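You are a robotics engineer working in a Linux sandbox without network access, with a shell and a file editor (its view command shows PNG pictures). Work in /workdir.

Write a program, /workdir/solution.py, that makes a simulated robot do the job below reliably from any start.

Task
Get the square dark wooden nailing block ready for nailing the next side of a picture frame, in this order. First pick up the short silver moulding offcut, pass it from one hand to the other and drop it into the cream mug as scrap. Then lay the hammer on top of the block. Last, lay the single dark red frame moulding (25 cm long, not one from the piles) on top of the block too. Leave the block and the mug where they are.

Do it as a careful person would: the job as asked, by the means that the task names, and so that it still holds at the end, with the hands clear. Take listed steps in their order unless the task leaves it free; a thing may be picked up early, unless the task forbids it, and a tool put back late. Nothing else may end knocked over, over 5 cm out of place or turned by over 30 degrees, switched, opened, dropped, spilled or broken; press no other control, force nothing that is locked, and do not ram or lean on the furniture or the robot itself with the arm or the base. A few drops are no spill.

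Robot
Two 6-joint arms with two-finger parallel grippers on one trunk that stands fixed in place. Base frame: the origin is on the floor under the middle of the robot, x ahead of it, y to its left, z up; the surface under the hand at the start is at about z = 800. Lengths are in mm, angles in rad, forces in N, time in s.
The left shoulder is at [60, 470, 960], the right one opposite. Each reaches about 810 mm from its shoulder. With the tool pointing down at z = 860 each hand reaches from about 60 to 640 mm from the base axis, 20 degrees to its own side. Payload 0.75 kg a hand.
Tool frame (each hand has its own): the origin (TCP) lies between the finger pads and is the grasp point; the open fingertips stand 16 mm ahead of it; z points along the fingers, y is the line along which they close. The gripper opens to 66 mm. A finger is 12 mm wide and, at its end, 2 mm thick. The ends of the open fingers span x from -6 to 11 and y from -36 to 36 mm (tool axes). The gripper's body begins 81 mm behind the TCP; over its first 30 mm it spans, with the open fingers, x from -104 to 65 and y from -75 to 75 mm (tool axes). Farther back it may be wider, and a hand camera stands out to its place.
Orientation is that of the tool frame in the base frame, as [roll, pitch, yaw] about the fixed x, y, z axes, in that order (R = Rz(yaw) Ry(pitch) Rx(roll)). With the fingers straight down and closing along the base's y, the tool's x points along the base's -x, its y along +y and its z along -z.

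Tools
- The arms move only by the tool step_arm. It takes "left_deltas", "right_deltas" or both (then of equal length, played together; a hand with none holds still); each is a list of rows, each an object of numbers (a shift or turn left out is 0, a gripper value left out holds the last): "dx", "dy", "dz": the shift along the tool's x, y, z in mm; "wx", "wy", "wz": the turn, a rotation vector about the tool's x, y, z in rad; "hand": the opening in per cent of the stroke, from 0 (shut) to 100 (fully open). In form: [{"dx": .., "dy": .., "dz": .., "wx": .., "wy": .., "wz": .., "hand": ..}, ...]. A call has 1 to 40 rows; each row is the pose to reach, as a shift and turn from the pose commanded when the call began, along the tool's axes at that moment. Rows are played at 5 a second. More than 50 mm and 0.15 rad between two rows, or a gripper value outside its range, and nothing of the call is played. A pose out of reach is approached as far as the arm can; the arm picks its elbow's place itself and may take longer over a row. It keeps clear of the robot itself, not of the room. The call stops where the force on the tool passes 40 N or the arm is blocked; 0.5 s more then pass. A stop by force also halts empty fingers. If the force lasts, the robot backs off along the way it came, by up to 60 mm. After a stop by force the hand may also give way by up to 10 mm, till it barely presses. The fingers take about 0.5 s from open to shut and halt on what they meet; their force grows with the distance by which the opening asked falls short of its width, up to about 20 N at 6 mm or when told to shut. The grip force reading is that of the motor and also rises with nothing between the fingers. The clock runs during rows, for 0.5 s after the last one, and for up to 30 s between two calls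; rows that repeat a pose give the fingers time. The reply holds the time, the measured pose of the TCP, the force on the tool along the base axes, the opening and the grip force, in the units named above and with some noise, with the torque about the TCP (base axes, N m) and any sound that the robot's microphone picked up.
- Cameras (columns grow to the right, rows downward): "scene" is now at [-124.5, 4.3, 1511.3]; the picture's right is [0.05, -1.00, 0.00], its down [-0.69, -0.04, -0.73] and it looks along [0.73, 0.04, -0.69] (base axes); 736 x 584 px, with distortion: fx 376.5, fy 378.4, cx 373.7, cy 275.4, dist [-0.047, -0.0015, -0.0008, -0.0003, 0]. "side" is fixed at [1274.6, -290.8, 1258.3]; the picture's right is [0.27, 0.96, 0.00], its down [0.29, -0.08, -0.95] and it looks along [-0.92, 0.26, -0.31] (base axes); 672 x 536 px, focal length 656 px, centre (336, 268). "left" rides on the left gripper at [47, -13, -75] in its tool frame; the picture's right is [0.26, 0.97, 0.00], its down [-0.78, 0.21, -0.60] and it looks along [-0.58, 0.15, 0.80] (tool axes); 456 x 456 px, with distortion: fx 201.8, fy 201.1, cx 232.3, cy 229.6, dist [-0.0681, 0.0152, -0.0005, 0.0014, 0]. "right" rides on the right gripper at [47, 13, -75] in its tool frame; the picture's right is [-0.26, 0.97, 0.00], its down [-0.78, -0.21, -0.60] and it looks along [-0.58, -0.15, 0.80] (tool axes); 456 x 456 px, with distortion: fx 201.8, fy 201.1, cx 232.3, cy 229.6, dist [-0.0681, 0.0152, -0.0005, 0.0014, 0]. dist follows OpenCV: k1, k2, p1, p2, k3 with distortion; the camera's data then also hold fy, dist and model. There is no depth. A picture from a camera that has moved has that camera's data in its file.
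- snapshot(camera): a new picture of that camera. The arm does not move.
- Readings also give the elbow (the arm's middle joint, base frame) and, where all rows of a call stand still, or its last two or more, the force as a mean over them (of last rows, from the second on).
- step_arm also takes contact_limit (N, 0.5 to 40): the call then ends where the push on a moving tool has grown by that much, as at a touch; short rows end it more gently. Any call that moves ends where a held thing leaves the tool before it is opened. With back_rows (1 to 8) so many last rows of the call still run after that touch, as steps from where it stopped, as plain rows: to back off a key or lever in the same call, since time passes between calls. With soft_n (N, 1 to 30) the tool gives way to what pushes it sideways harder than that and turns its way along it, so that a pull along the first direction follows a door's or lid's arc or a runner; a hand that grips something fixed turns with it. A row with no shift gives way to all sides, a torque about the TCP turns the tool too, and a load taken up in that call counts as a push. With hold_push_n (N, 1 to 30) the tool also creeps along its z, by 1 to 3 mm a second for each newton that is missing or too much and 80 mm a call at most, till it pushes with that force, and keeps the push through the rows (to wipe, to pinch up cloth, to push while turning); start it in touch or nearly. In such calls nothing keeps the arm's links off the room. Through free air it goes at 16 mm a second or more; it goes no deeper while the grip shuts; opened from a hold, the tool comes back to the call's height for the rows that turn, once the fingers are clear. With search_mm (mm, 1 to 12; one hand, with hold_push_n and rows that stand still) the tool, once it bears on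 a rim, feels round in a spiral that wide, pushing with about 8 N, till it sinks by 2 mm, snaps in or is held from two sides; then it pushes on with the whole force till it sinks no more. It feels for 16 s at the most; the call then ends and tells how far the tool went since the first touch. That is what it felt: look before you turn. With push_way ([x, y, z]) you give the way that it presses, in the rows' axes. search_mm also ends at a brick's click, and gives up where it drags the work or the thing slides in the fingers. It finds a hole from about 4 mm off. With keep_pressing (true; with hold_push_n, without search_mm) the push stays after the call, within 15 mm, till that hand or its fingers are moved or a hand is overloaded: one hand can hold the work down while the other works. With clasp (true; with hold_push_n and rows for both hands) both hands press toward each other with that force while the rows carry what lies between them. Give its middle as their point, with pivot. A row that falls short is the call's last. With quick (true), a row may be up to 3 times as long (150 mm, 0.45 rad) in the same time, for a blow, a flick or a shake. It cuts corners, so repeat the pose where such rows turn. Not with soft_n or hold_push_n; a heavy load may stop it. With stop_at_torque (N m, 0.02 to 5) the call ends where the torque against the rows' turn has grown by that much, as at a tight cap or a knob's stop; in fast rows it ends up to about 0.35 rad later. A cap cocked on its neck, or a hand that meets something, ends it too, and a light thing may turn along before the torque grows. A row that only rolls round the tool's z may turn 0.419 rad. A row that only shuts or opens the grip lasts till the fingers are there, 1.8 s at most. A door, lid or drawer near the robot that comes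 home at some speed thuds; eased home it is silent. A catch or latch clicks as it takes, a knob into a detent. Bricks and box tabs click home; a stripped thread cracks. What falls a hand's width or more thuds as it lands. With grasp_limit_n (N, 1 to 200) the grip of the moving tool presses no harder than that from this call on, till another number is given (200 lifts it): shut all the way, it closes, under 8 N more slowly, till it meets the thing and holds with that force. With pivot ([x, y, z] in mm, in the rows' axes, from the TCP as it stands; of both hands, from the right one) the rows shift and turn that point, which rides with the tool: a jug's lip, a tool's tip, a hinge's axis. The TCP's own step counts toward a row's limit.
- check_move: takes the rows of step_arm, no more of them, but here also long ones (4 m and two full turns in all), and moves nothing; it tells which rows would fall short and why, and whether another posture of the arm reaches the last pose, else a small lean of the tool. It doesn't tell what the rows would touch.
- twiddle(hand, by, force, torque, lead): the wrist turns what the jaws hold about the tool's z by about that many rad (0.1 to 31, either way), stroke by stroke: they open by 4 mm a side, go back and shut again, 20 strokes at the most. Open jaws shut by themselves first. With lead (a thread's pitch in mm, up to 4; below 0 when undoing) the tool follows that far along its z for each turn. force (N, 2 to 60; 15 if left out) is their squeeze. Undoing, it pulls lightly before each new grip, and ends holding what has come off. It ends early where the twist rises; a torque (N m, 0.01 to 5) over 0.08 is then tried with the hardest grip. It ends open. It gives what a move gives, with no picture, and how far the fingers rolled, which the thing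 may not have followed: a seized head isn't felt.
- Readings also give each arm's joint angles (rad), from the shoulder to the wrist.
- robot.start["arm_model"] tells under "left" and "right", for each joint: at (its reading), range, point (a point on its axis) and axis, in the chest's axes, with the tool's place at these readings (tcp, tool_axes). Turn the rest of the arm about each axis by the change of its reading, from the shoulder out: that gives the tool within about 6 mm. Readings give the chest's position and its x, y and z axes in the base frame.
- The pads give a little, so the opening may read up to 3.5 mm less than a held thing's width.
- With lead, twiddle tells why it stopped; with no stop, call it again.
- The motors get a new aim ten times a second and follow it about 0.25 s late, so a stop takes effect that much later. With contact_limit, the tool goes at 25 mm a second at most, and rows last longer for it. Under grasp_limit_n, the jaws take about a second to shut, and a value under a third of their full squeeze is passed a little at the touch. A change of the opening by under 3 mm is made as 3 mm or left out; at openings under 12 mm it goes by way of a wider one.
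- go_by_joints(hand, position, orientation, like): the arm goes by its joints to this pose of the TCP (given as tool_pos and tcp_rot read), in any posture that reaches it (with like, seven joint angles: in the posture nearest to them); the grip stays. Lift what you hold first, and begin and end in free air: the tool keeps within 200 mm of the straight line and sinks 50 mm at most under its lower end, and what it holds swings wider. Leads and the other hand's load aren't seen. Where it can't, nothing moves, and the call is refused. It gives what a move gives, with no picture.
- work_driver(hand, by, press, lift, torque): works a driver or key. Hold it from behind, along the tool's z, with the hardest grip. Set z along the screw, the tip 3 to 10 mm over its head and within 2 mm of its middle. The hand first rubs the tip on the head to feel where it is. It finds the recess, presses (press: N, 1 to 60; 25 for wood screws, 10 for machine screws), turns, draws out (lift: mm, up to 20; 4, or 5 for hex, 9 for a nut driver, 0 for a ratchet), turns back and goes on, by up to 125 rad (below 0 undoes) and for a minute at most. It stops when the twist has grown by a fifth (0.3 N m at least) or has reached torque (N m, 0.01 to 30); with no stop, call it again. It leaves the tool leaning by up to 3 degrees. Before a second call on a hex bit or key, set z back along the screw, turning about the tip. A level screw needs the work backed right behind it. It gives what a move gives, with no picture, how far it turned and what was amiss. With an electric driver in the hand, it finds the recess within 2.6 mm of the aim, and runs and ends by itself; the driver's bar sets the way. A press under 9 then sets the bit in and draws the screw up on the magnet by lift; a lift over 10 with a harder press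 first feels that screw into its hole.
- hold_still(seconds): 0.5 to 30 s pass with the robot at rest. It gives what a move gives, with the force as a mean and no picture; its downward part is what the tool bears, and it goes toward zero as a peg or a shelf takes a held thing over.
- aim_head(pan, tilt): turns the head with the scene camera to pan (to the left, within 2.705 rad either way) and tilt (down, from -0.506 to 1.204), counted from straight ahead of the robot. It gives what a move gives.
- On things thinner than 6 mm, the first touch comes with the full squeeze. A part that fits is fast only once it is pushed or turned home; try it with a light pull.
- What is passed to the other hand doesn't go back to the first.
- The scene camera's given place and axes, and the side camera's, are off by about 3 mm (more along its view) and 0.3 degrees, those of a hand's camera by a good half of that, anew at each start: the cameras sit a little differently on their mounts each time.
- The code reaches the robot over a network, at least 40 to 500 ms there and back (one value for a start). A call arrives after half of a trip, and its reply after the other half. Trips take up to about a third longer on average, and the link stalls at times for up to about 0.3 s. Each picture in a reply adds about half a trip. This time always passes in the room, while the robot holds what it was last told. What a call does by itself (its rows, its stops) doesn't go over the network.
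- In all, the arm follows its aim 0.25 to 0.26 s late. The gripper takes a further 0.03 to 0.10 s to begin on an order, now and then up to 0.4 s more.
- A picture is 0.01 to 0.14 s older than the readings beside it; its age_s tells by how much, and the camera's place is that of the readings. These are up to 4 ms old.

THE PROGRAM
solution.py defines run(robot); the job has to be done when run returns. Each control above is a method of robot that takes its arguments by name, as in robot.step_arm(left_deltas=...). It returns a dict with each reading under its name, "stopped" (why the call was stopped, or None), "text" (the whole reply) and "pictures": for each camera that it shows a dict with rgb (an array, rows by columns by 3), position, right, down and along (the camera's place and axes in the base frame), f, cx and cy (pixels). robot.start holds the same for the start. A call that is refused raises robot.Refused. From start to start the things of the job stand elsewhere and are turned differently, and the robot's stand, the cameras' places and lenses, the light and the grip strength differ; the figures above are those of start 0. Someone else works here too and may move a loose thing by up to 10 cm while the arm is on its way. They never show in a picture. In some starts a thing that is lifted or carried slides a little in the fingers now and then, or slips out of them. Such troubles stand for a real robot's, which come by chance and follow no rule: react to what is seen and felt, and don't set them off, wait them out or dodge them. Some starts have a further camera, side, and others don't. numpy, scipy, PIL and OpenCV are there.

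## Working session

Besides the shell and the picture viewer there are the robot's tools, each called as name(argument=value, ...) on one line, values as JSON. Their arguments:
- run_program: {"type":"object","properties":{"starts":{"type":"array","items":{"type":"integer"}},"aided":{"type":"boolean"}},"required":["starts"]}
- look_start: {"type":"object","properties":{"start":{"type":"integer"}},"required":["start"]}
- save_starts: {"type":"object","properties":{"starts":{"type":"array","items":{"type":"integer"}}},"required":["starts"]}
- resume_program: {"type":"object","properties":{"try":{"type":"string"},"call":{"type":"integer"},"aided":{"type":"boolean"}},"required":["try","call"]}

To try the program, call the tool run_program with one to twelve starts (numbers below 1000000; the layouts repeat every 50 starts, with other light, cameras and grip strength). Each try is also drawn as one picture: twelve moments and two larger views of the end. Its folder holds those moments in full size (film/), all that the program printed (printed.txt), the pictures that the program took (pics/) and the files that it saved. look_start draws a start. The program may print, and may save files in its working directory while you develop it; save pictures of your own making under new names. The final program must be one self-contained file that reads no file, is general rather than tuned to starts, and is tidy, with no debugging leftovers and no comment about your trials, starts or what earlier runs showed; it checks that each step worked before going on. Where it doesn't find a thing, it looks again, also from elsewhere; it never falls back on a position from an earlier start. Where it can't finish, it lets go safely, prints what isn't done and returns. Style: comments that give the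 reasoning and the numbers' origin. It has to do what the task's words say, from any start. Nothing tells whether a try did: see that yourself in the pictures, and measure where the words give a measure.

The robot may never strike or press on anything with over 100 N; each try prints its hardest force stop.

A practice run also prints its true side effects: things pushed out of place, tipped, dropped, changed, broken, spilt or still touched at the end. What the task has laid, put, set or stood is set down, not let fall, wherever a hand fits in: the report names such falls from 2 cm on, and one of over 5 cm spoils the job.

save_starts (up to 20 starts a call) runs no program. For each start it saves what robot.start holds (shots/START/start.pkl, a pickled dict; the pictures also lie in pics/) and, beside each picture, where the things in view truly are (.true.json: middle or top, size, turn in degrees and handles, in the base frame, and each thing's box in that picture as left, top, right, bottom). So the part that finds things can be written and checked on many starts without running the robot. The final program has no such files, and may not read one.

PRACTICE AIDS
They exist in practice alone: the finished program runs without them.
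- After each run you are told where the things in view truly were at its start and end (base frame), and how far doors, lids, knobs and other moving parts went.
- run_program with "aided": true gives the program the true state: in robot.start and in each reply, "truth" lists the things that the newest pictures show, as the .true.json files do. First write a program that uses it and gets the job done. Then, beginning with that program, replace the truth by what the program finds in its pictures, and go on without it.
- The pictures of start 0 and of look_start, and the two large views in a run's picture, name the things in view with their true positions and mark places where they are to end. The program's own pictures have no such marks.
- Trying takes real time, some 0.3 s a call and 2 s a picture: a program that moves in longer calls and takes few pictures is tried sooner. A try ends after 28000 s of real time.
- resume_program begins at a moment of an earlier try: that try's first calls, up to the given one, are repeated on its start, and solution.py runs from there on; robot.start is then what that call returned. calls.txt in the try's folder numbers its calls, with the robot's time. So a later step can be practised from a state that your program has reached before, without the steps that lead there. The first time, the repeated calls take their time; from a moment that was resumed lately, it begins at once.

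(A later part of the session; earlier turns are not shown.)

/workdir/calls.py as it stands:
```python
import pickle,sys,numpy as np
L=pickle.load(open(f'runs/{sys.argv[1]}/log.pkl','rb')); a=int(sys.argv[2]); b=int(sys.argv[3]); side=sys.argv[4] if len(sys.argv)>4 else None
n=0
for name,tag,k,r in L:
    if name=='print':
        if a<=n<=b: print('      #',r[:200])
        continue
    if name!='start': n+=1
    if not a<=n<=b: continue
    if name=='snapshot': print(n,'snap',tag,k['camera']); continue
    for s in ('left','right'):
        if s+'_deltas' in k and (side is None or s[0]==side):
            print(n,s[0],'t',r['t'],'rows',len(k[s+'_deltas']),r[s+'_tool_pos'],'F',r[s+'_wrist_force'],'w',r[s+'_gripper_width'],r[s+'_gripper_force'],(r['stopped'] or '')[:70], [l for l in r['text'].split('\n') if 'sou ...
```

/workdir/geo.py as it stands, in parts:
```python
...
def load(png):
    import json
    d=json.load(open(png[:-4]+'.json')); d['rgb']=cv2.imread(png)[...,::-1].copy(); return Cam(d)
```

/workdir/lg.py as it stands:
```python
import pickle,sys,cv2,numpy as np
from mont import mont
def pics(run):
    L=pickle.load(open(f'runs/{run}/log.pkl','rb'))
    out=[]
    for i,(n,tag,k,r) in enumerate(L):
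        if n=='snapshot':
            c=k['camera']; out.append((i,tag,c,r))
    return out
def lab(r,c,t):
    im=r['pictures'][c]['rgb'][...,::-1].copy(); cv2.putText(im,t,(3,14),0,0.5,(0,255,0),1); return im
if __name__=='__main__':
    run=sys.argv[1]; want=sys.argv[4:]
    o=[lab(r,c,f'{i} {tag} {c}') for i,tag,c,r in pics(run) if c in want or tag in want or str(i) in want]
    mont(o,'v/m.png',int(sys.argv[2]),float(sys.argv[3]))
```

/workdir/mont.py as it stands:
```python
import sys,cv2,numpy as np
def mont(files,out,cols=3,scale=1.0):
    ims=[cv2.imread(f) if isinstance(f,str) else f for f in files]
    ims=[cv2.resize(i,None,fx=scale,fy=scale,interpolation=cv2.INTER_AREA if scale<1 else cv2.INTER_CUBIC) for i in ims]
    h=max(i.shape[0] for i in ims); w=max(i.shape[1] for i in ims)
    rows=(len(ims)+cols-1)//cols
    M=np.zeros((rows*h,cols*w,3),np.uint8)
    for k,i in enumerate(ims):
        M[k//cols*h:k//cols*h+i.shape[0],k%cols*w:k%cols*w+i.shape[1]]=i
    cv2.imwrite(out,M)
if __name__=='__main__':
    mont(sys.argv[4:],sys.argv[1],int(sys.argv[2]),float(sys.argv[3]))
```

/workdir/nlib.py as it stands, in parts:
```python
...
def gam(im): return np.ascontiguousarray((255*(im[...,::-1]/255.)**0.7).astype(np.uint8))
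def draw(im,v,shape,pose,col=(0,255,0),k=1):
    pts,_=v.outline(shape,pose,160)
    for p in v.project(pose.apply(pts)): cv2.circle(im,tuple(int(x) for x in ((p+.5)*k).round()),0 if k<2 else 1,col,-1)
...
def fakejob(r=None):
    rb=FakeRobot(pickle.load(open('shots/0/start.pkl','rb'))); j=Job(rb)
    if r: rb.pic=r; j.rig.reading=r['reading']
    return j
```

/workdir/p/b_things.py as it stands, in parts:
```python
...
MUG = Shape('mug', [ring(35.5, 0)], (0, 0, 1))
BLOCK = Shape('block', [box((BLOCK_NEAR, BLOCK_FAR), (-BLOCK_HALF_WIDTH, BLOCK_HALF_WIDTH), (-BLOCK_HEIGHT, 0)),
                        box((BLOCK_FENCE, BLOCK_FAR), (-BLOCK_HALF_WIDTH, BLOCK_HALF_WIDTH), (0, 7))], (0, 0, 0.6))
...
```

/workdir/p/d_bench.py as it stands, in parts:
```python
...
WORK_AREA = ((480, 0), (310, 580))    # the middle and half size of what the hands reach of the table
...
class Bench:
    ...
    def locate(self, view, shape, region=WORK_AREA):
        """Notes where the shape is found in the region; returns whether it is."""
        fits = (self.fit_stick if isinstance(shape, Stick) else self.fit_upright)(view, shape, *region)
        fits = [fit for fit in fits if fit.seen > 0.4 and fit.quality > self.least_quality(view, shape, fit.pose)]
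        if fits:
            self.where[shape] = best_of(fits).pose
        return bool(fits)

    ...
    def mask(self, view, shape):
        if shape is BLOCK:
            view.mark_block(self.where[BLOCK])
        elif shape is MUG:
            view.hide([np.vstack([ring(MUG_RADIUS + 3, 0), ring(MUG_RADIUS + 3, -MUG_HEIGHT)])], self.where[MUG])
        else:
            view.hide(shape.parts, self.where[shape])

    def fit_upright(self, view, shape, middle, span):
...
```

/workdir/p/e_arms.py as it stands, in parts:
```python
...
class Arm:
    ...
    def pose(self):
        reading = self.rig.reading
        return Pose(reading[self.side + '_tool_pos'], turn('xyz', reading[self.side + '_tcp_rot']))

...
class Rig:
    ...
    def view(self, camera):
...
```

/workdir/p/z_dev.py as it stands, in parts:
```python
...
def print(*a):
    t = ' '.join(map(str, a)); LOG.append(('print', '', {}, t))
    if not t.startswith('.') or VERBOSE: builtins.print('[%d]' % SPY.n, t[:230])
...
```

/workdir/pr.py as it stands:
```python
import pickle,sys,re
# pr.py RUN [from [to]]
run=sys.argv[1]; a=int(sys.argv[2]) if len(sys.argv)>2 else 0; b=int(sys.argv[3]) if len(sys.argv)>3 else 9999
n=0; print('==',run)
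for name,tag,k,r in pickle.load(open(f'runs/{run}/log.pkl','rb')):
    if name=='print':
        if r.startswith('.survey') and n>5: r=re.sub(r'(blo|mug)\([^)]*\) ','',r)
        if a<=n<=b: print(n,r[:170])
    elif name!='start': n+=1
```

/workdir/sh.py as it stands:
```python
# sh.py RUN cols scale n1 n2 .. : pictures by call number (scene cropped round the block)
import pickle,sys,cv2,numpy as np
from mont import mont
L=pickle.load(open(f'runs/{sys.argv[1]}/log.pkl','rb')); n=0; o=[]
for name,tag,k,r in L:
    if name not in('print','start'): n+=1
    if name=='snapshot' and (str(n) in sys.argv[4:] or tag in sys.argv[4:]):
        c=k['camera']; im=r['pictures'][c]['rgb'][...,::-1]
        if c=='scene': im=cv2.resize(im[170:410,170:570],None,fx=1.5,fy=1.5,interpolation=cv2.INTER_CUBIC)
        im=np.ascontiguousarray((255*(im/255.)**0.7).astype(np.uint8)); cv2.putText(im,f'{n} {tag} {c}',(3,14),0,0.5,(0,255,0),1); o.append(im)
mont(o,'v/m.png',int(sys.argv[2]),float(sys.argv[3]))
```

run_program(starts=[6,7,9,10,12,13,14,16], aided=true)

```text
start 6: the program ran to its end; ended at 264 s after 146 calls; force stops 0; side effects: none; picture: runs/011_start6/film.png
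truly, at the start (base frame, mm): silver moulding offcut middle [493.0, 338.0, 809.0], turned -90.0 degrees; mug middle [354.0, -318.0, 847.0], turned 64.0 degrees; hammer middle [549.0, -344.0, 810.0], turned -125.0 degrees; nailing block top [572.0, 50.0, 830.0], turned -91.0 degrees; twenty-five centimetre red frame moulding middle [571.0, 357.0, 809.0], turned 102.0 degrees; nailing block middle [580.0, 50.0, 818.0], turned -90.0 degrees
truly, at the end (base frame, mm): silver moulding offcut middle [354.0, -328.0, 837.0], turned 29.0 degrees; mug middle [354.0, -318.0, 847.0], turned 64.0 degrees; hammer middle [504.0, -7.0, 840.0], turned -161.0 degrees; nailing block top [572.0, 50.0, 830.0], turned -91.0 degrees; twenty-five centimetre red frame moulding middle [536.0, 102.0, 839.0], turned -167.0 degrees; charcoal picture frame middle [344.0, -624.0, 827.0], turned -92.0 degrees; drill speed switch middle [473.0, -537.0, 826.0], slid to 0.0 (shut 0.0, open 10.0); black picture frame middle [342.0, -622.0, 809.0], turned -90.0 degrees; cordless drill middle [473.0, -610.0, 825.0], turned -3.0 degrees; drill trigger middle [498.0, -607.0, 825.0], slid to -0.0 (shut 0.0, open 8.0); drill clutch ring middle [537.0, -568.0, 825.0], turned to -0.0 degrees (shut 0.0, open 288.0); rear battery catch middle [436.0, -699.0, 826.0], turned to -0.0 degrees (shut 0.0, open 10.0); drill chuck middle [570.0, -570.0, 824.0], turned to -0.0 degrees (shut 0.0, open 360.0); drill battery middle [464.0, -699.0, 825.0], turned -3.0 degrees; black spacer strip middle [616.0, -670.0, 803.0], turned -161.0 degrees
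truly, parts that move: drill speed switch slides from 0 (shut) to 10 (open) mm: 0 at the start, 0 to 0 on the way, 0 at the end; drill trigger slides from 0 (shut) to 8 (open) mm: -0 at the start, -0 to -0 on the way, -0 at the end; drill clutch ring turns from 0 (shut) to 288 (open) degrees: -0 at the start, -0 to -0 on the way, -0 at the end; rear battery catch turns from 0 (shut) to 10 (open) degrees: -0 at the start, -0 to -0 on the way, -0 at the end; drill chuck turns from 0 (shut) to 360 (open) degrees: -0 at the start, -0 to -0 on the way, -0 at the end; front clamp screw turns from 0 (shut) to 1440 (open) degrees: 0 at the start, 0 to 0 on the way, 0 at the end; blue mini drawer slides from 0 (shut) to 88 (open) mm: -0 at the start, -0 to -0 on the way, -0 at the end; red mini drawer slides from 0 (shut) to 88 (open) mm: 0 at the start, 0 to 0 on the way, 0 at the end
[63] Setback: the hammer is not where it was seen.
[108] Setback: the red moulding has been moved.
[146] Done.
[146] t 264.1 cpu 33

start 7: the program ran to its end; ended at 201 s after 123 calls; force stops 0; side effects: none; picture: runs/011_start7/film.png
truly, at the start (base frame, mm): silver moulding offcut middle [262.0, 330.0, 809.0], turned 77.0 degrees; mug middle [343.0, -222.0, 847.0], turned -6.0 degrees; hammer middle [541.0, -216.0, 810.0], turned -104.0 degrees; nailing block top [522.0, 100.0, 830.0], turned -91.0 degrees; twenty-five centimetre red frame moulding middle [504.0, 377.0, 809.0], turned 82.0 degrees; nailing block middle [530.0, 100.0, 818.0], turned -90.0 degrees
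truly, at the end (base frame, mm): silver moulding offcut middle [322.0, -230.0, 838.0], turned 70.0 degrees; mug middle [343.0, -222.0, 847.0], turned -6.0 degrees; hammer middle [453.0, 33.0, 840.0], turned -158.0 degrees; nailing block top [522.0, 102.0, 830.0], turned -91.0 degrees; twenty-five centimetre red frame moulding middle [489.0, 144.0, 839.0], turned -165.0 degrees; drill speed switch middle [423.0, -487.0, 826.0], slid to 0.0 (shut 0.0, open 10.0); charcoal picture frame middle [294.0, -574.0, 827.0], turned -92.0 degrees; cordless drill middle [423.0, -560.0, 825.0], turned -3.0 degrees; black picture frame middle [292.0, -572.0, 809.0], turned -90.0 degrees; drill trigger middle [448.0, -558.0, 825.0], slid to -0.0 (shut 0.0, open 8.0); drill clutch ring middle [487.0, -518.0, 825.0], turned to -0.0 degrees (shut 0.0, open 288.0); rear battery catch middle [385.0, -649.0, 826.0], turned to -0.0 degrees (shut 0.0, open 10.0); drill battery middle [414.0, -649.0, 825.0], turned -3.0 degrees; drill chuck middle [520.0, -520.0, 824.0], turned to -0.0 degrees (shut 0.0, open 360.0); bronze water bottle middle [555.0, -742.0, 919.0], turned -90.0 degrees; black spacer strip middle [566.0, -621.0, 803.0], turned -161.0 degrees
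truly, parts that move: drill speed switch slides from 0 (shut) to 10 (open) mm: 0 at the start, 0 to 0 on the way, 0 at the end; drill trigger slides from 0 (shut) to 8 (open) mm: -0 at the start, -0 to -0 on the way, -0 at the end; drill clutch ring turns from 0 (shut) to 288 (open) degrees: -0 at the start, -0 to -0 on the way, -0 at the end; rear battery catch turns from 0 (shut) to 10 (open) degrees: -0 at the start, -0 to -0 on the way, -0 at the end; drill chuck turns from 0 (shut) to 360 (open) degrees: -0 at the start, -0 to -0 on the way, -0 at the end; red mini drawer slides from 0 (shut) to 88 (open) mm: 0 at the start, 0 to 0 on the way, 0 at the end; blue mini drawer slides from 0 (shut) to 88 (open) mm: -0 at the start, -0 to -0 on the way, -0 at the end; green mini drawer slides from 0 (shut) to 88 (open) mm: -0 at the start, -0 to -0 on the way, -0 at the end
[123] Done.
[123] t 200.8 cpu 26

start 9: the program ran to its end; ended at 231 s after 162 calls; force stops 0; side effects: none; picture: runs/011_start9/film.png
truly, at the start (base frame, mm): silver moulding offcut middle [348.0, 269.0, 809.0], turned -46.0 degrees; mug middle [296.0, -190.0, 847.0], turned 46.0 degrees; hammer middle [702.0, -223.0, 810.0], turned -22.0 degrees; nailing block top [522.0, 50.0, 830.0], turned -91.0 degrees; twenty-five centimetre red frame moulding middle [575.0, 292.0, 809.0], turned 24.0 degrees; nailing block middle [530.0, 50.0, 818.0], turned -90.0 degrees
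truly, at the end (base frame, mm): silver moulding offcut middle [291.0, -194.0, 902.0], turned 61.0 degrees; mug middle [299.0, -189.0, 847.0], turned 47.0 degrees; hammer middle [564.0, 30.0, 844.0], turned 15.0 degrees; nailing block top [522.0, 50.0, 830.0], turned -91.0 degrees; twenty-five centimetre red frame moulding middle [479.0, 84.0, 839.0], turned 23.0 degrees; drill speed switch middle [423.0, -537.0, 826.0], slid to 0.0 (shut 0.0, open 10.0); cordless drill middle [423.0, -610.0, 825.0], turned -3.0 degrees; charcoal picture frame middle [294.0, -624.0, 827.0], turned -92.0 degrees; drill trigger middle [448.0, -607.0, 825.0], slid to -0.0 (shut 0.0, open 8.0); black picture frame middle [292.0, -622.0, 809.0], turned -90.0 degrees; drill clutch ring middle [487.0, -568.0, 825.0], turned to -0.0 degrees (shut 0.0, open 288.0); drill chuck middle [520.0, -570.0, 824.0], turned to -0.0 degrees (shut 0.0, open 360.0); rear battery catch middle [386.0, -699.0, 826.0], turned to -0.0 degrees (shut 0.0, open 10.0); drill battery middle [414.0, -699.0, 825.0], turned -3.0 degrees; black spacer strip middle [566.0, -670.0, 803.0], turned -161.0 degrees; black spacer strip middle [582.0, -655.0, 803.0], turned -161.0 degrees
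truly, parts that move: drill speed switch slides from 0 (shut) to 10 (open) mm: 0 at the start, 0 to 0 on the way, 0 at the end; drill trigger slides from 0 (shut) to 8 (open) mm: -0 at the start, -0 to -0 on the way, -0 at the end; drill clutch ring turns from 0 (shut) to 288 (open) degrees: -0 at the start, -0 to -0 on the way, -0 at the end; drill chuck turns from 0 (shut) to 360 (open) degrees: -0 at the start, -0 to -0 on the way, -0 at the end; rear battery catch turns from 0 (shut) to 10 (open) degrees: -0 at the start, -0 to -0 on the way, -0 at the end; front clamp screw turns from 0 (shut) to 1440 (open) degrees: 0 at the start, 0 to 0 on the way, 0 at the end; red mini drawer slides from 0 (shut) to 88 (open) mm: 0 at the start, 0 to 0 on the way, 0 at the end; blue mini drawer slides from 0 (shut) to 88 (open) mm: -0 at the start, -0 to -0 on the way, -0 at the end
[68] Setback: the offcut did not go into the mug.
[162] Done.
[162] t 231.0 cpu 27

start 10: the program ran to its end; ended at 214 s after 123 calls; force stops 0; side effects: none; picture: runs/011_start10/film.png
truly, at the start (base frame, mm): silver moulding offcut middle [259.0, 279.0, 809.0], turned 120.0 degrees; mug middle [370.0, -373.0, 847.0], turned 101.0 degrees; hammer middle [601.0, -332.0, 810.0], turned -113.0 degrees; nailing block top [522.0, 0.0, 830.0], turned -91.0 degrees; twenty-five centimetre red frame moulding middle [447.0, 274.0, 809.0], turned 89.0 degrees; nailing block middle [530.0, 0.0, 818.0], turned -90.0 degrees
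truly, at the end (base frame, mm): silver moulding offcut middle [364.0, -390.0, 837.0], turned 6.0 degrees; mug middle [370.0, -373.0, 847.0], turned 101.0 degrees; hammer middle [496.0, -53.0, 840.0], turned -175.0 degrees; nailing block top [522.0, -1.0, 830.0], turned -91.0 degrees; twenty-five centimetre red frame moulding middle [482.0, 46.0, 839.0], turned -175.0 degrees; drill speed switch middle [423.0, -587.0, 826.0], slid to 0.0 (shut 0.0, open 10.0); cordless drill middle [423.0, -660.0, 825.0], turned -3.0 degrees; charcoal picture frame middle [294.0, -674.0, 827.0], turned -92.0 degrees; drill clutch ring middle [487.0, -618.0, 825.0], turned to -0.0 degrees (shut 0.0, open 288.0); drill trigger middle [448.0, -658.0, 825.0], slid to -0.0 (shut 0.0, open 8.0); black picture frame middle [292.0, -672.0, 809.0], turned -90.0 degrees; drill chuck middle [520.0, -620.0, 824.0], turned to -0.0 degrees (shut 0.0, open 360.0); rear battery catch middle [385.0, -749.0, 826.0], turned to -0.0 degrees (shut 0.0, open 10.0); drill battery middle [414.0, -749.0, 825.0], turned -3.0 degrees; front clamp screw middle [508.0, 710.0, 823.0], turned to 0.0 degrees (shut 0.0, open 1440.0); front clamp jaw middle [560.0, 710.0, 821.0], slid to 0.0 (shut 0.0, open 12.0)
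truly, parts that move: drill speed switch slides from 0 (shut) to 10 (open) mm: 0 at the start, 0 to 0 on the way, 0 at the end; drill clutch ring turns from 0 (shut) to 288 (open) degrees: -0 at the start, -0 to -0 on the way, -0 at the end; drill trigger slides from 0 (shut) to 8 (open) mm: -0 at the start, -0 to -0 on the way, -0 at the end; drill chuck turns from 0 (shut) to 360 (open) degrees: -0 at the start, -0 to -0 on the way, -0 at the end; rear battery catch turns from 0 (shut) to 10 (open) degrees: -0 at the start, -0 to -0 on the way, -0 at the end; red mini drawer slides from 0 (shut) to 88 (open) mm: 0 at the start, 0 to 0 on the way, 0 at the end; blue mini drawer slides from 0 (shut) to 88 (open) mm: -0 at the start, -0 to -0 on the way, -0 at the end; front clamp screw turns from 0 (shut) to 1440 (open) degrees: 0 at the start, 0 to 0 on the way, 0 at the end
[123] Done.
[123] t 213.5 cpu 25

start 12: the program ran to its end; ended at 260 s after 153 calls; force stops 0; side effects: none; picture: runs/011_start12/film.png
truly, at the start (base frame, mm): silver moulding offcut middle [327.0, 353.0, 809.0], turned 60.0 degrees; mug middle [359.0, -271.0, 847.0], turned 18.0 degrees; hammer middle [596.0, -302.0, 810.0], turned -131.0 degrees; nailing block top [572.0, 50.0, 830.0], turned -91.0 degrees; twenty-five centimetre red frame moulding middle [565.0, 328.0, 809.0], turned 35.0 degrees; nailing block middle [580.0, 50.0, 818.0], turned -90.0 degrees
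truly, at the end (base frame, mm): silver moulding offcut middle [332.0, -279.0, 838.0], turned 18.0 degrees; mug middle [359.0, -271.0, 847.0], turned 18.0 degrees; hammer middle [515.0, -21.0, 840.0], turned -159.0 degrees; nailing block top [571.0, 52.0, 830.0], turned -91.0 degrees; twenty-five centimetre red frame moulding middle [524.0, 90.0, 839.0], turned 13.0 degrees; charcoal picture frame middle [344.0, -624.0, 827.0], turned -92.0 degrees; drill speed switch middle [473.0, -537.0, 826.0], slid to 0.0 (shut 0.0, open 10.0); black picture frame middle [342.0, -622.0, 809.0], turned -90.0 degrees; cordless drill middle [473.0, -610.0, 825.0], turned -3.0 degrees; drill trigger middle [498.0, -608.0, 825.0], slid to -0.0 (shut 0.0, open 8.0); drill clutch ring middle [537.0, -568.0, 825.0], turned to -0.0 degrees (shut 0.0, open 288.0); rear battery catch middle [435.0, -699.0, 826.0], turned to -0.0 degrees (shut 0.0, open 10.0); drill chuck middle [570.0, -570.0, 824.0], turned to -0.0 degrees (shut 0.0, open 360.0); drill battery middle [464.0, -699.0, 825.0], turned -3.0 degrees; black spacer strip middle [616.0, -671.0, 803.0], turned -161.0 degrees
truly, parts that move: drill speed switch slides from 0 (shut) to 10 (open) mm: 0 at the start, 0 to 0 on the way, 0 at the end; drill trigger slides from 0 (shut) to 8 (open) mm: -0 at the start, -0 to -0 on the way, -0 at the end; drill clutch ring turns from 0 (shut) to 288 (open) degrees: -0 at the start, -0 to -0 on the way, -0 at the end; rear battery catch turns from 0 (shut) to 10 (open) degrees: -0 at the start, -0 to -0 on the way, -0 at the end; drill chuck turns from 0 (shut) to 360 (open) degrees: -0 at the start, -0 to -0 on the way, -0 at the end; front clamp screw turns from 0 (shut) to 1440 (open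) degrees: 0 at the start, 0 to 0 on the way, 0 at the end; blue mini drawer slides from 0 (shut) to 88 (open) mm: -0 at the start, -0 to -0 on the way, -0 at the end; red mini drawer slides from 0 (shut) to 88 (open) mm: 0 at the start, 0 to 0 on the way, 0 at the end
[9] Setback: the silver offcut is not where it was seen.
[108] Setback: the red moulding has been moved.
[116] Setback: the red moulding has been moved.
[153] Done.
[153] t 260.4 cpu 36

start 13: the program ran to its end; ended at 296 s after 160 calls; force stops 0; side effects: none; picture: runs/011_start13/film.png
truly, at the start (base frame, mm): silver moulding offcut middle [237.0, 198.0, 809.0], turned 85.0 degrees; mug middle [386.0, -388.0, 847.0], turned -22.0 degrees; hammer middle [571.0, -173.0, 810.0], turned -1.0 degrees; nailing block top [522.0, 0.0, 830.0], turned -91.0 degrees; twenty-five centimetre red frame moulding middle [524.0, 316.0, 809.0], turned -121.0 degrees; nailing block middle [530.0, 0.0, 818.0], turned -90.0 degrees
truly, at the end (base frame, mm): silver moulding offcut middle [360.0, -386.0, 838.0], turned 28.0 degrees; mug middle [386.0, -388.0, 847.0], turned -22.0 degrees; hammer middle [526.0, -13.0, 841.0], turned 17.0 degrees; nailing block top [526.0, 3.0, 830.0], turned -91.0 degrees; twenty-five centimetre red frame moulding middle [524.0, 316.0, 809.0], turned -121.0 degrees; drill speed switch middle [423.0, -587.0, 826.0], slid to 0.0 (shut 0.0, open 10.0); cordless drill middle [423.0, -660.0, 825.0], turned -3.0 degrees; charcoal picture frame middle [294.0, -674.0, 827.0], turned -92.0 degrees; drill clutch ring middle [487.0, -618.0, 825.0], turned to -0.0 degrees (shut 0.0, open 288.0); drill trigger middle [448.0, -657.0, 825.0], slid to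 -0.0 (shut 0.0, open 8.0); black picture frame middle [292.0, -672.0, 809.0], turned -90.0 degrees; drill chuck middle [520.0, -620.0, 824.0], turned to -0.0 degrees (shut 0.0, open 360.0); rear battery catch middle [386.0, -749.0, 826.0], turned to -0.0 degrees (shut 0.0, open 10.0); drill battery middle [414.0, -749.0, 825.0], turned -3.0 degrees; front clamp screw middle [508.0, 710.0, 823.0], turned to 0.0 degrees (shut 0.0, open 1440.0); front clamp jaw middle [560.0, 710.0, 821.0], slid to 0.0 (shut 0.0, open 12.0)
truly, parts that move: drill speed switch slides from 0 (shut) to 10 (open) mm: 0 at the start, 0 to 0 on the way, 0 at the end; drill clutch ring turns from 0 (shut) to 288 (open) degrees: -0 at the start, -0 to -0 on the way, -0 at the end; drill trigger slides from 0 (shut) to 8 (open) mm: -0 at the start, -0 to -0 on the way, -0 at the end; drill chuck turns from 0 (shut) to 360 (open) degrees: -0 at the start, -0 to -0 on the way, -0 at the end; rear battery catch turns from 0 (shut) to 10 (open) degrees: -0 at the start, -0 to -0 on the way, -0 at the end; front clamp screw turns from 0 (shut) to 1440 (open) degrees: 0 at the start, 0 to 0 on the way, 0 at the end; red mini drawer slides from 0 (shut) to 88 (open) mm: 0 at the start, 0 to 0 on the way, 0 at the end; front clamp jaw slides from 0 (shut) to 12 (open) mm: 0 at the start, 0 to 0 on the way, 0 at the end
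[94] Setback: the red moulding has been moved.
[105] Setback: the red moulding has been moved.
[118] Setback: the red moulding has been moved.
[131] Setback: the red moulding has been moved.
[142] Setback: the red moulding has been moved.
[155] Setback: the red moulding has been moved.
[160] Not done: the moulding onto the block; the last check of the hammer.
[160] t 295.5 cpu 40

start 14: the program ran to its end; ended at 378 s after 137 calls; force stops 3, the hardest at 40 N; side effects: none; picture: runs/011_start14/film.png
truly, at the start (base frame, mm): silver moulding offcut middle [303.0, 388.0, 809.0], turned -150.0 degrees; mug middle [330.0, -239.0, 847.0], turned -57.0 degrees; hammer middle [539.0, -225.0, 810.0], turned -135.0 degrees; nailing block top [522.0, 50.0, 830.0], turned -91.0 degrees; twenty-five centimetre red frame moulding middle [454.0, 312.0, 809.0], turned 101.0 degrees; nailing block middle [530.0, 50.0, 818.0], turned -90.0 degrees
truly, at the end (base frame, mm): silver moulding offcut middle [303.0, 388.0, 809.0], turned -150.0 degrees; mug middle [330.0, -239.0, 847.0], turned -57.0 degrees; hammer middle [539.0, -225.0, 810.0], turned -135.0 degrees; nailing block top [522.0, 50.0, 830.0], turned -91.0 degrees; twenty-five centimetre red frame moulding middle [454.0, 312.0, 809.0], turned 101.0 degrees; drill speed switch middle [423.0, -537.0, 826.0], slid to 0.0 (shut 0.0, open 10.0); cordless drill middle [423.0, -610.0, 825.0], turned -3.0 degrees; charcoal picture frame middle [294.0, -624.0, 827.0], turned -92.0 degrees; drill trigger middle [448.0, -608.0, 825.0], slid to -0.0 (shut 0.0, open 8.0); black picture frame middle [292.0, -622.0, 809.0], turned -90.0 degrees; drill clutch ring middle [487.0, -568.0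, 825.0], turned to -0.0 degrees (shut 0.0, open 288.0); drill chuck middle [520.0, -570.0, 824.0], turned to -0.0 degrees (shut 0.0, open 360.0); rear battery catch middle [385.0, -699.0, 826.0], turned to -0.0 degrees (shut 0.0, open 10.0); drill battery middle [414.0, -699.0, 825.0], turned -3.0 degrees; black spacer strip middle [566.0, -671.0, 803.0], turned -161.0 degrees; black spacer strip middle [581.0, -655.0, 803.0], turned -161.0 degrees
truly, parts that move: drill speed switch slides from 0 (shut) to 10 (open) mm: 0 at the start, 0 to 0 on the way, 0 at the end; drill trigger slides from 0 (shut) to 8 (open) mm: -0 at the start, -0 to -0 on the way, -0 at the end; drill clutch ring turns from 0 (shut) to 288 (open) degrees: -0 at the start, -0 to -0 on the way, -0 at the end; drill chuck turns from 0 (shut) to 360 (open) degrees: -0 at the start, -0 to -0 on the way, -0 at the end; rear battery catch turns from 0 (shut) to 10 (open) degrees: -0 at the start, -0 to -0 on the way, -0 at the end; front clamp screw turns from 0 (shut) to 1440 (open) degrees: 0 at the start, 0 to 0 on the way, 0 at the end; red mini drawer slides from 0 (shut) to 88 (open) mm: 0 at the start, 0 to 0 on the way, 0 at the end; blue mini drawer slides from 0 (shut) to 88 (open) mm: -0 at the start, -0 to -0 on the way, -0 at the end
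[17] !! pick ['stops so far: 1, the hardest at 40 N', 'stopped in row 8 (right hand): the force on the tool passed its limit at 40 N (the readings are from after the']
[26] Setback: the fingers did not close on the silver offcut as planned.
[45] !! pick ['stops so far: 2, the hardest at 40 N', 'stopped in row 4 (right hand): the force on the tool passed its limit at 40 N (the readings are from after the']
[54] Setback: the fingers did not close on the silver offcut as planned.
[68] Setback: the silver offcut has been moved.
[81] Setback: the silver offcut has been moved.
[98] !! pick ['stops so far: 3, the hardest at 40 N', 'stopped in row 6 (right hand): the force on the tool passed its limit at 40 N (the readings are from after the']
[107] Setback: the fingers did not close on the silver offcut as planned.
[131] Setback: the fingers did not close on the silver offcut as planned.
[137] Not done: the offcut from hand to hand and into the mug; the hammer onto the block; the moulding onto the block; the last check of the hammer.
[137] t 378.0 cpu 32

start 16: the program ran to its end; ended at 241 s after 136 calls; force stops 0; side effects: none; picture: runs/011_start16/film.png
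truly, at the start (base frame, mm): silver moulding offcut middle [269.0, 320.0, 809.0], turned -124.0 degrees; mug middle [323.0, -171.0, 847.0], turned -180.0 degrees; hammer middle [535.0, -257.0, 810.0], turned -66.0 degrees; nailing block top [522.0, 50.0, 830.0], turned -91.0 degrees; twenty-five centimetre red frame moulding middle [547.0, 369.0, 809.0], turned 158.0 degrees; nailing block middle [530.0, 50.0, 818.0], turned -90.0 degrees
truly, at the end (base frame, mm): silver moulding offcut middle [336.0, -180.0, 837.0], turned 64.0 degrees; mug middle [323.0, -171.0, 847.0], turned -180.0 degrees; hammer middle [490.0, -7.0, 840.0], turned -164.0 degrees; nailing block top [522.0, 50.0, 830.0], turned -91.0 degrees; twenty-five centimetre red frame moulding middle [484.0, 94.0, 839.0], turned -165.0 degrees; drill speed switch middle [423.0, -537.0, 826.0], slid to 0.0 (shut 0.0, open 10.0); cordless drill middle [423.0, -610.0, 825.0], turned -3.0 degrees; charcoal picture frame middle [294.0, -624.0, 827.0], turned -92.0 degrees; drill trigger middle [448.0, -608.0, 825.0], slid to -0.0 (shut 0.0, open 8.0); black picture frame middle [292.0, -622.0, 809.0], turned -90.0 degrees; drill clutch ring middle [487.0, -568.0, 825.0], turned to -0.0 degrees (shut 0.0, open 288.0); drill chuck middle [520.0, -570.0, 824.0], turned to -0.0 degrees (shut 0.0, open 360.0); rear battery catch middle [385.0, -699.0, 826.0], turned to -0.0 degrees (shut 0.0, open 10.0); drill battery middle [414.0, -699.0, 825.0], turned -3.0 degrees; black spacer strip middle [566.0, -671.0, 803.0], turned -161.0 degrees; black spacer strip middle [581.0, -655.0, 803.0], turned -161.0 degrees
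truly, parts that move: drill speed switch slides from 0 (shut) to 10 (open) mm: 0 at the start, 0 to 0 on the way, 0 at the end; drill trigger slides from 0 (shut) to 8 (open) mm: -0 at the start, -0 to -0 on the way, -0 at the end; drill clutch ring turns from 0 (shut) to 288 (open) degrees: -0 at the start, -0 to -0 on the way, -0 at the end; drill chuck turns from 0 (shut) to 360 (open) degrees: -0 at the start, -0 to -0 on the way, -0 at the end; rear battery catch turns from 0 (shut) to 10 (open) degrees: -0 at the start, -0 to -0 on the way, -0 at the end; front clamp screw turns from 0 (shut) to 1440 (open) degrees: 0 at the start, 0 to 0 on the way, 0 at the end; red mini drawer slides from 0 (shut) to 88 (open) mm: 0 at the start, 0 to 0 on the way, 0 at the end; blue mini drawer slides from 0 (shut) to 88 (open) mm: -0 at the start, -0 to -0 on the way, -0 at the end
[96] !! lay_on_block ["right hand out of reach, approached as far as the arm can: row 1 (row 1: the arm can't take that pose from thi"]
[136] Done.
[136] t 240.5 cpu 26
```

```bash
cd /workdir; python pr.py 011_start9 0 82 | cut -c1-170; python calls.py 011_start9 42 72 r | cut -c1-130; python pr.py 011_start14 0 27 | cut -c1-250;  python pr.py 011_start13 84 120 | cut -c1-150
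```

```text
== 011_start9
3 .survey blo(-4 -2 0 y1 r0|tNone) mug(-2 -1 -0 y-0 r0|t0) sil(-1 -3 0 y2 r0|t0) red(-1 -0 0 y-0 r0|t0) ham(-2 -4 0 y0 r0|t0) q0.88/1.0 q1.00/1.0 q1.00/1.0 q0.91/1.0 q0.9
5 .look sil(-7 8 0 y-8 r0|t0) q0.98/1.0
7 .look sil(-6 5 0 y-8 r0|t0) q0.98/1.0
9 .look sil(-4 2 0 y-8 r0|t0) q0.99/1.0
11 .look sil(-3 2 0 y-8 r0|t0) q0.99/1.0
14 .sink True left 20 xy [-1.  0.] Fz -1.2
18 .lifted left w1 p0 r0 sil(-3 3 -0 y-10 r-0|t1) w 28.8
23 .offer [-18.   5.  14.] q0.88/0.9 q0.90/1.0
28 .offer [-1. -6.  5.] q0.87/0.9 q0.85/1.0
33 .offer [  3.   2. -11.] q0.87/0.9 q0.89/1.0
42 .passed sil(-2 14 2 y-15 r1|t50) w 16.9
46 .mug True mug(-4 6 0 y0 r0|t0) sil(12 5 -5 y-137 r43|t90) q0.95/0.6
52 .sink True left 55 xy [-1. -1.] Fz -1.5
55 .mug True mug(-4 7 0 y0 r0|t0) sil(12 3 -5 y161 r101|t91) q1.00/0.7
63 .sink True left 43 xy [-2. -2.] Fz -2.4
66 .mug False mug(-8 6 0 y0 r0|t0) sil(14 4 -8 y-31 r-62|t92) q0.73/0.7
68 .mug False mug(-8 6 0 y0 r0|t0) sil(14 4 -8 y154 r112|t92) q0.62/0.7
68 Setback: the offcut did not go into the mug.
82 .sink True left 138 xy [-2. -2.] Fz 0.2
42 snap inhand right
      # .passed sil(-2 14 2 y-15 r1|t50) w 16.9
44 r t 75.5 rows 17 [296.2, 14.9, 987.5] F [15.1, 31.4, 6.4] w 16.9 33.1  []
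45 r t 78.1 rows 10 [279.9, -206.3, 1004.1] F [9.0, 11.5, 3.3] w 16.9 32.8  []
46 snap look_at_mug right
      # .mug True mug(-4 6 0 y0 r0|t0) sil(12 5 -5 y-137 r43|t90) q0.95/0.6
47 r t 79.3 rows 2 [278.0, -200.0, 1002.6] F [1.3, 0.9, 3.9] w 16.9 32.7  []
48 r t 80.3 rows 2 [277.4, -199.5, 995.7] F [-5.2, -8.9, -2.5] w 16.9 33.2  []
49 r t 81.5 rows 3 [279.7, -197.4, 979.3] F [1.1, 2.2, 6.6] w 16.9 32.9  []
50 r t 82.5 rows 2 [278.5, -198.7, 969.0] F [1.6, 1.8, 6.6] w 16.9 32.9  []
51 r t 83.4 rows 2 [279.1, -197.6, 961.3] F [1.3, 3.8, 11.6] w 16.7 32.8  []
52 r t 84.4 rows 2 [277.9, -199.9, 961.2] F [-5.0, -5.1, -1.5] w 16.7 32.9  []
      # .sink True left 55 xy [-1. -1.] Fz -1.5
53 r t 86.0 rows 5 [278.2, -200.4, 993.4] F [0.6, 0.5, -9.9] w 16.7 33.2  []
54 r t 87.0 rows 2 [278.5, -199.9, 1016.6] F [0.6, 0.1, -8.2] w 16.7 32.8  []
55 snap look_at_mug right
      # .mug True mug(-4 7 0 y0 r0|t0) sil(12 3 -5 y161 r101|t91) q1.00/0.7
56 r t 88.4 rows 3 [280.6, -195.8, 1010.2] F [3.7, 2.5, 6.5] w 16.7 33.4  []
57 r t 89.4 rows 2 [276.9, -196.6, 997.3] F [2.6, 1.4, 6.6] w 16.7 33.3  []
58 r t 90.4 rows 2 [277.3, -195.9, 986.9] F [2.4, 1.6, 6.4] w 16.7 32.7  []
59 r t 91.4 rows 2 [277.5, -196.5, 976.2] F [-0.2, 1.9, 5.5] w 16.7 33.3  []
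60 r t 92.4 rows 2 [278.7, -197.1, 964.4] F [1.2, 2.4, 6.3] w 16.7 33.5  []
61 r t 93.4 rows 2 [278.9, -196.4, 957.0] F [2.5, 2.4, 10.9] w 16.7 33.0  []
62 r t 94.4 rows 2 [277.9, -197.9, 949.3] F [1.2, 3.0, 11.4] w 16.7 32.7  []
63 r t 95.4 rows 2 [276.2, -199.6, 949.4] F [-4.3, -6.8, -2.4] w 16.7 32.6  []
      # .sink True left 43 xy [-2. -2.] Fz -2.4
64 r t 97.0 rows 5 [276.7, -200.0, 983.1] F [0.1, 0.5, -8.9] w 16.7 32.6  []
65 r t 98.4 rows 4 [278.9, -197.8, 1036.0] F [-1.5, 0.6, -9.8] w 16.7 32.9  []
66 snap look_at_mug right
      # .mug False mug(-8 6 0 y0 r0|t0) sil(14 4 -8 y-31 r-62|t92) q0.73/0.7
67 r t 99.6 rows 2 [278.2, -197.0, 1056.1] F [0.3, -2.1, -9.1] w 16.7 32.8  []
68 snap look_at_mug right
      # .mug False mug(-8 6 0 y0 r0|t0) sil(14 4 -8 y154 r112|t92) q0.62/0.7
      # Setback: the offcut did not go into the mug.
69 r t 100.8 rows 2 [279.4, -195.6, 1050.1] F [9.8, 10.9, 6.1] w 16.7 33.4  []
70 r t 101.8 rows 2 [277.7, -197.0, 1039.9] F [7.3, 10.4, 5.9] w 16.7 32.7  []
71 r t 102.8 rows 2 [277.8, -196.9, 1031.7] F [5.1, 8.1, 6.4] w 16.7 32.4  []
72 r t 103.8 rows 2 [277.1, -197.9, 1022.9] F [3.3, 6.4, 6.0] w 16.7 32.5  []
== 011_start14
3 .survey blo(-6 -2 0 y1 r0|tNone) mug(457 607 -0 y-0 r-0|t0) sil(3 2 0 y1 r0|t0) red(-0 7 0 y-0 r0|t0) ham(6 -7 0 y-0 r0|t0) q0.99/1.0 q0.97/1.0 q1.00/1.0 q1.00/1.0 q0.99/
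5 .look sil(-12 -20 0 y2 r0|t0) q0.94/1.0
7 .look sil(-6 -30 0 y-0 r0|t0) q1.00/1.0
10 .look sil(-14 -44 0 y-6 r0|t0) q0.98/0.8
15 .look sil(-19 -50 0 y-9 r0|t0) q0.90/0.9
17 !! pick ['stops so far: 1, the hardest at 40 N', 'stopped in row 8 (right hand): the force on the tool passed its limit at 40 N (the readings are from after the']
22 .sink True left 31 xy [ -33. -233.] Fz 8.9
25 .sink True left 28 xy [ -33. -233.] Fz 8.8
26 .pick setback []
26 Setback: the fingers did not close on the silver offcut as planned.
== 011_start13
87 .survey red(-6 -7 0 y-0 r0|t0) ham(6 8 -0 y0 r180|t0) q1.00/1.0 q1.00/1.0 q1.00/1.0 q0.98/0.8 mug True
89 .look red(-8 13 0 y3 r0|t0) q1.00/0.6
91 .look red(-10 9 0 y3 r0|t0) q1.00/0.6
94 .look red(-46 -1 6 y2 r90|t0) q0.90/0.8
94 .pick setback ['q0.90/0.8']
94 Setback: the red moulding has been moved.
98 .survey red(-6 -7 0 y-0 r0|t0) ham(6 8 -0 y0 r180|t0) q1.00/1.0 q1.00/1.0 q1.00/1.0 q0.98/0.8 mug True
100 .look red(-13 12 0 y3 r0|t0) q1.00/0.7
102 .look red(-7 8 0 y3 r0|t0) q1.00/0.7
105 .look red(-44 -2 6 y3 r90|t0) q0.90/0.9
105 .pick setback ['q0.90/0.9']
105 Setback: the red moulding has been moved.
109 .survey red(-6 -7 0 y-0 r0|t0) ham(6 7 -0 y1 r180|t0) q1.00/1.0 q1.00/1.0 q1.00/1.0 q0.97/0.8 mug True
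111 .look red(-8 14 0 y2 r0|t0) q1.00/0.6
113 .look red(-10 9 0 y3 r0|t0) q1.00/0.6
118 .look red(-46 -1 6 y2 r90|t0) q0.90/0.8
118 .pick setback ['q0.90/0.8']
118 Setback: the red moulding has been moved.
```

```bash
cd /workdir && python sh.py 011_start9 4 0.8 look_at_mug survey && cp v/m.png v/m9.png && python u6.py 011_start14 3 o | cut -c1-200
```

```text
[301. 385. 809.] y-149 r0 q0.99 seen1.00 score1.19
[728. 516. 809.] y101 r0 q0.85 seen1.00 score1.03
[725. 546. 809.] y98 r0 q0.84 seen1.00 score1.02
[733. 556. 809.] y-84 r0 q0.81 seen1.00 score0.98
[726. 551. 815.] y-84 r90 q0.84 seen1.00 score0.98
[ 219. -553.  809.] y73 r0 q0.81 seen1.00 score0.98
[298. 391. 815.] y-150 r90 q0.84 seen1.00 score0.97
[723. 569. 809.] y89 r0 q0.79 seen1.00 score0.95
truth {'name': 'silver moulding offcut', 'centre': [303.0, 388.0, 809.0], 'size': [100.0, 30.0, 18.0], 'yaw': -150.0, 'tilt': 0, 'foot_top_z': [800.0, 818.0]}
```

View /workdir/v/m9.png

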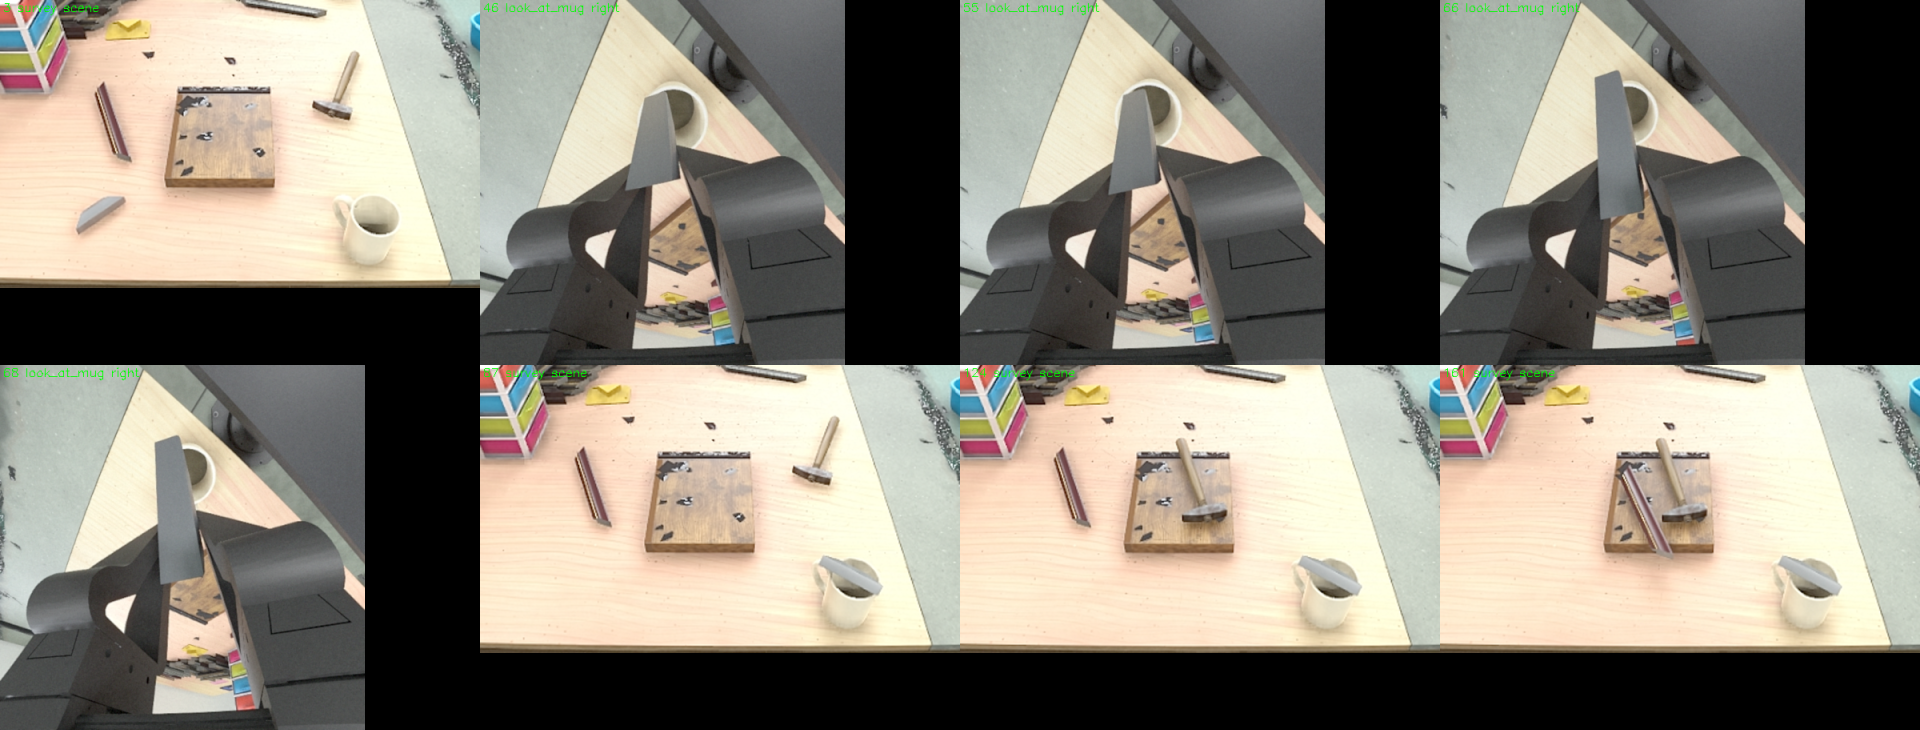

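```bash
cd /workdir && cat > u7.py <<'E'
from nlib import *
def logged(run):
    n=0
    for name,tag,k,r in pickle.load(open(f'runs/{run}/log.pkl','rb')):
        if name not in('print','start'): n+=1
        if name=='snapshot': yield n,tag,k['camera'],r
if __name__=='__main__':
    o=[]
    for n,tag,c,r in logged('011_start14'):
        if n==3:
            j=fakejob(r); v=j.rig.view('scene'); j.bench.locate(v,BLOCK); j.bench.mask(v,BLOCK); im=cv2.resize(gam(r['pictures'][c]['rgb']),None,fx=2,fy=2,interpolation=cv2.INTER_CUBIC)
            for f in sorted(j.bench.fit_upright(v,MUG,*WORK_AREA),key=lambda f:-f.score)[:4]: print(f.pose.p.round(),f[1:]); draw(im,v,MUG,f.pose,k=2)
            o.append(im[200:900,100:1400])
    cv2.imwrite('v/a.png',o[0])
E
python u7.py; python sh.py 011_start13 3 1 89 91 94
```

```text
[776. 384. 895.] (np.float32(0.96615386), np.float64(1.0), np.float64(1.2054984204711074))
[ 316. -223.  895.] (np.float32(0.96286654), np.float64(1.0), np.float64(1.176882222690622))
[769. 254. 895.] (np.float32(0.92556673), np.float64(1.0), np.float64(1.1499259493282508))
[656. 501. 895.] (np.float32(0.90704775), np.float64(1.0), np.float64(1.1367676665142465))
```

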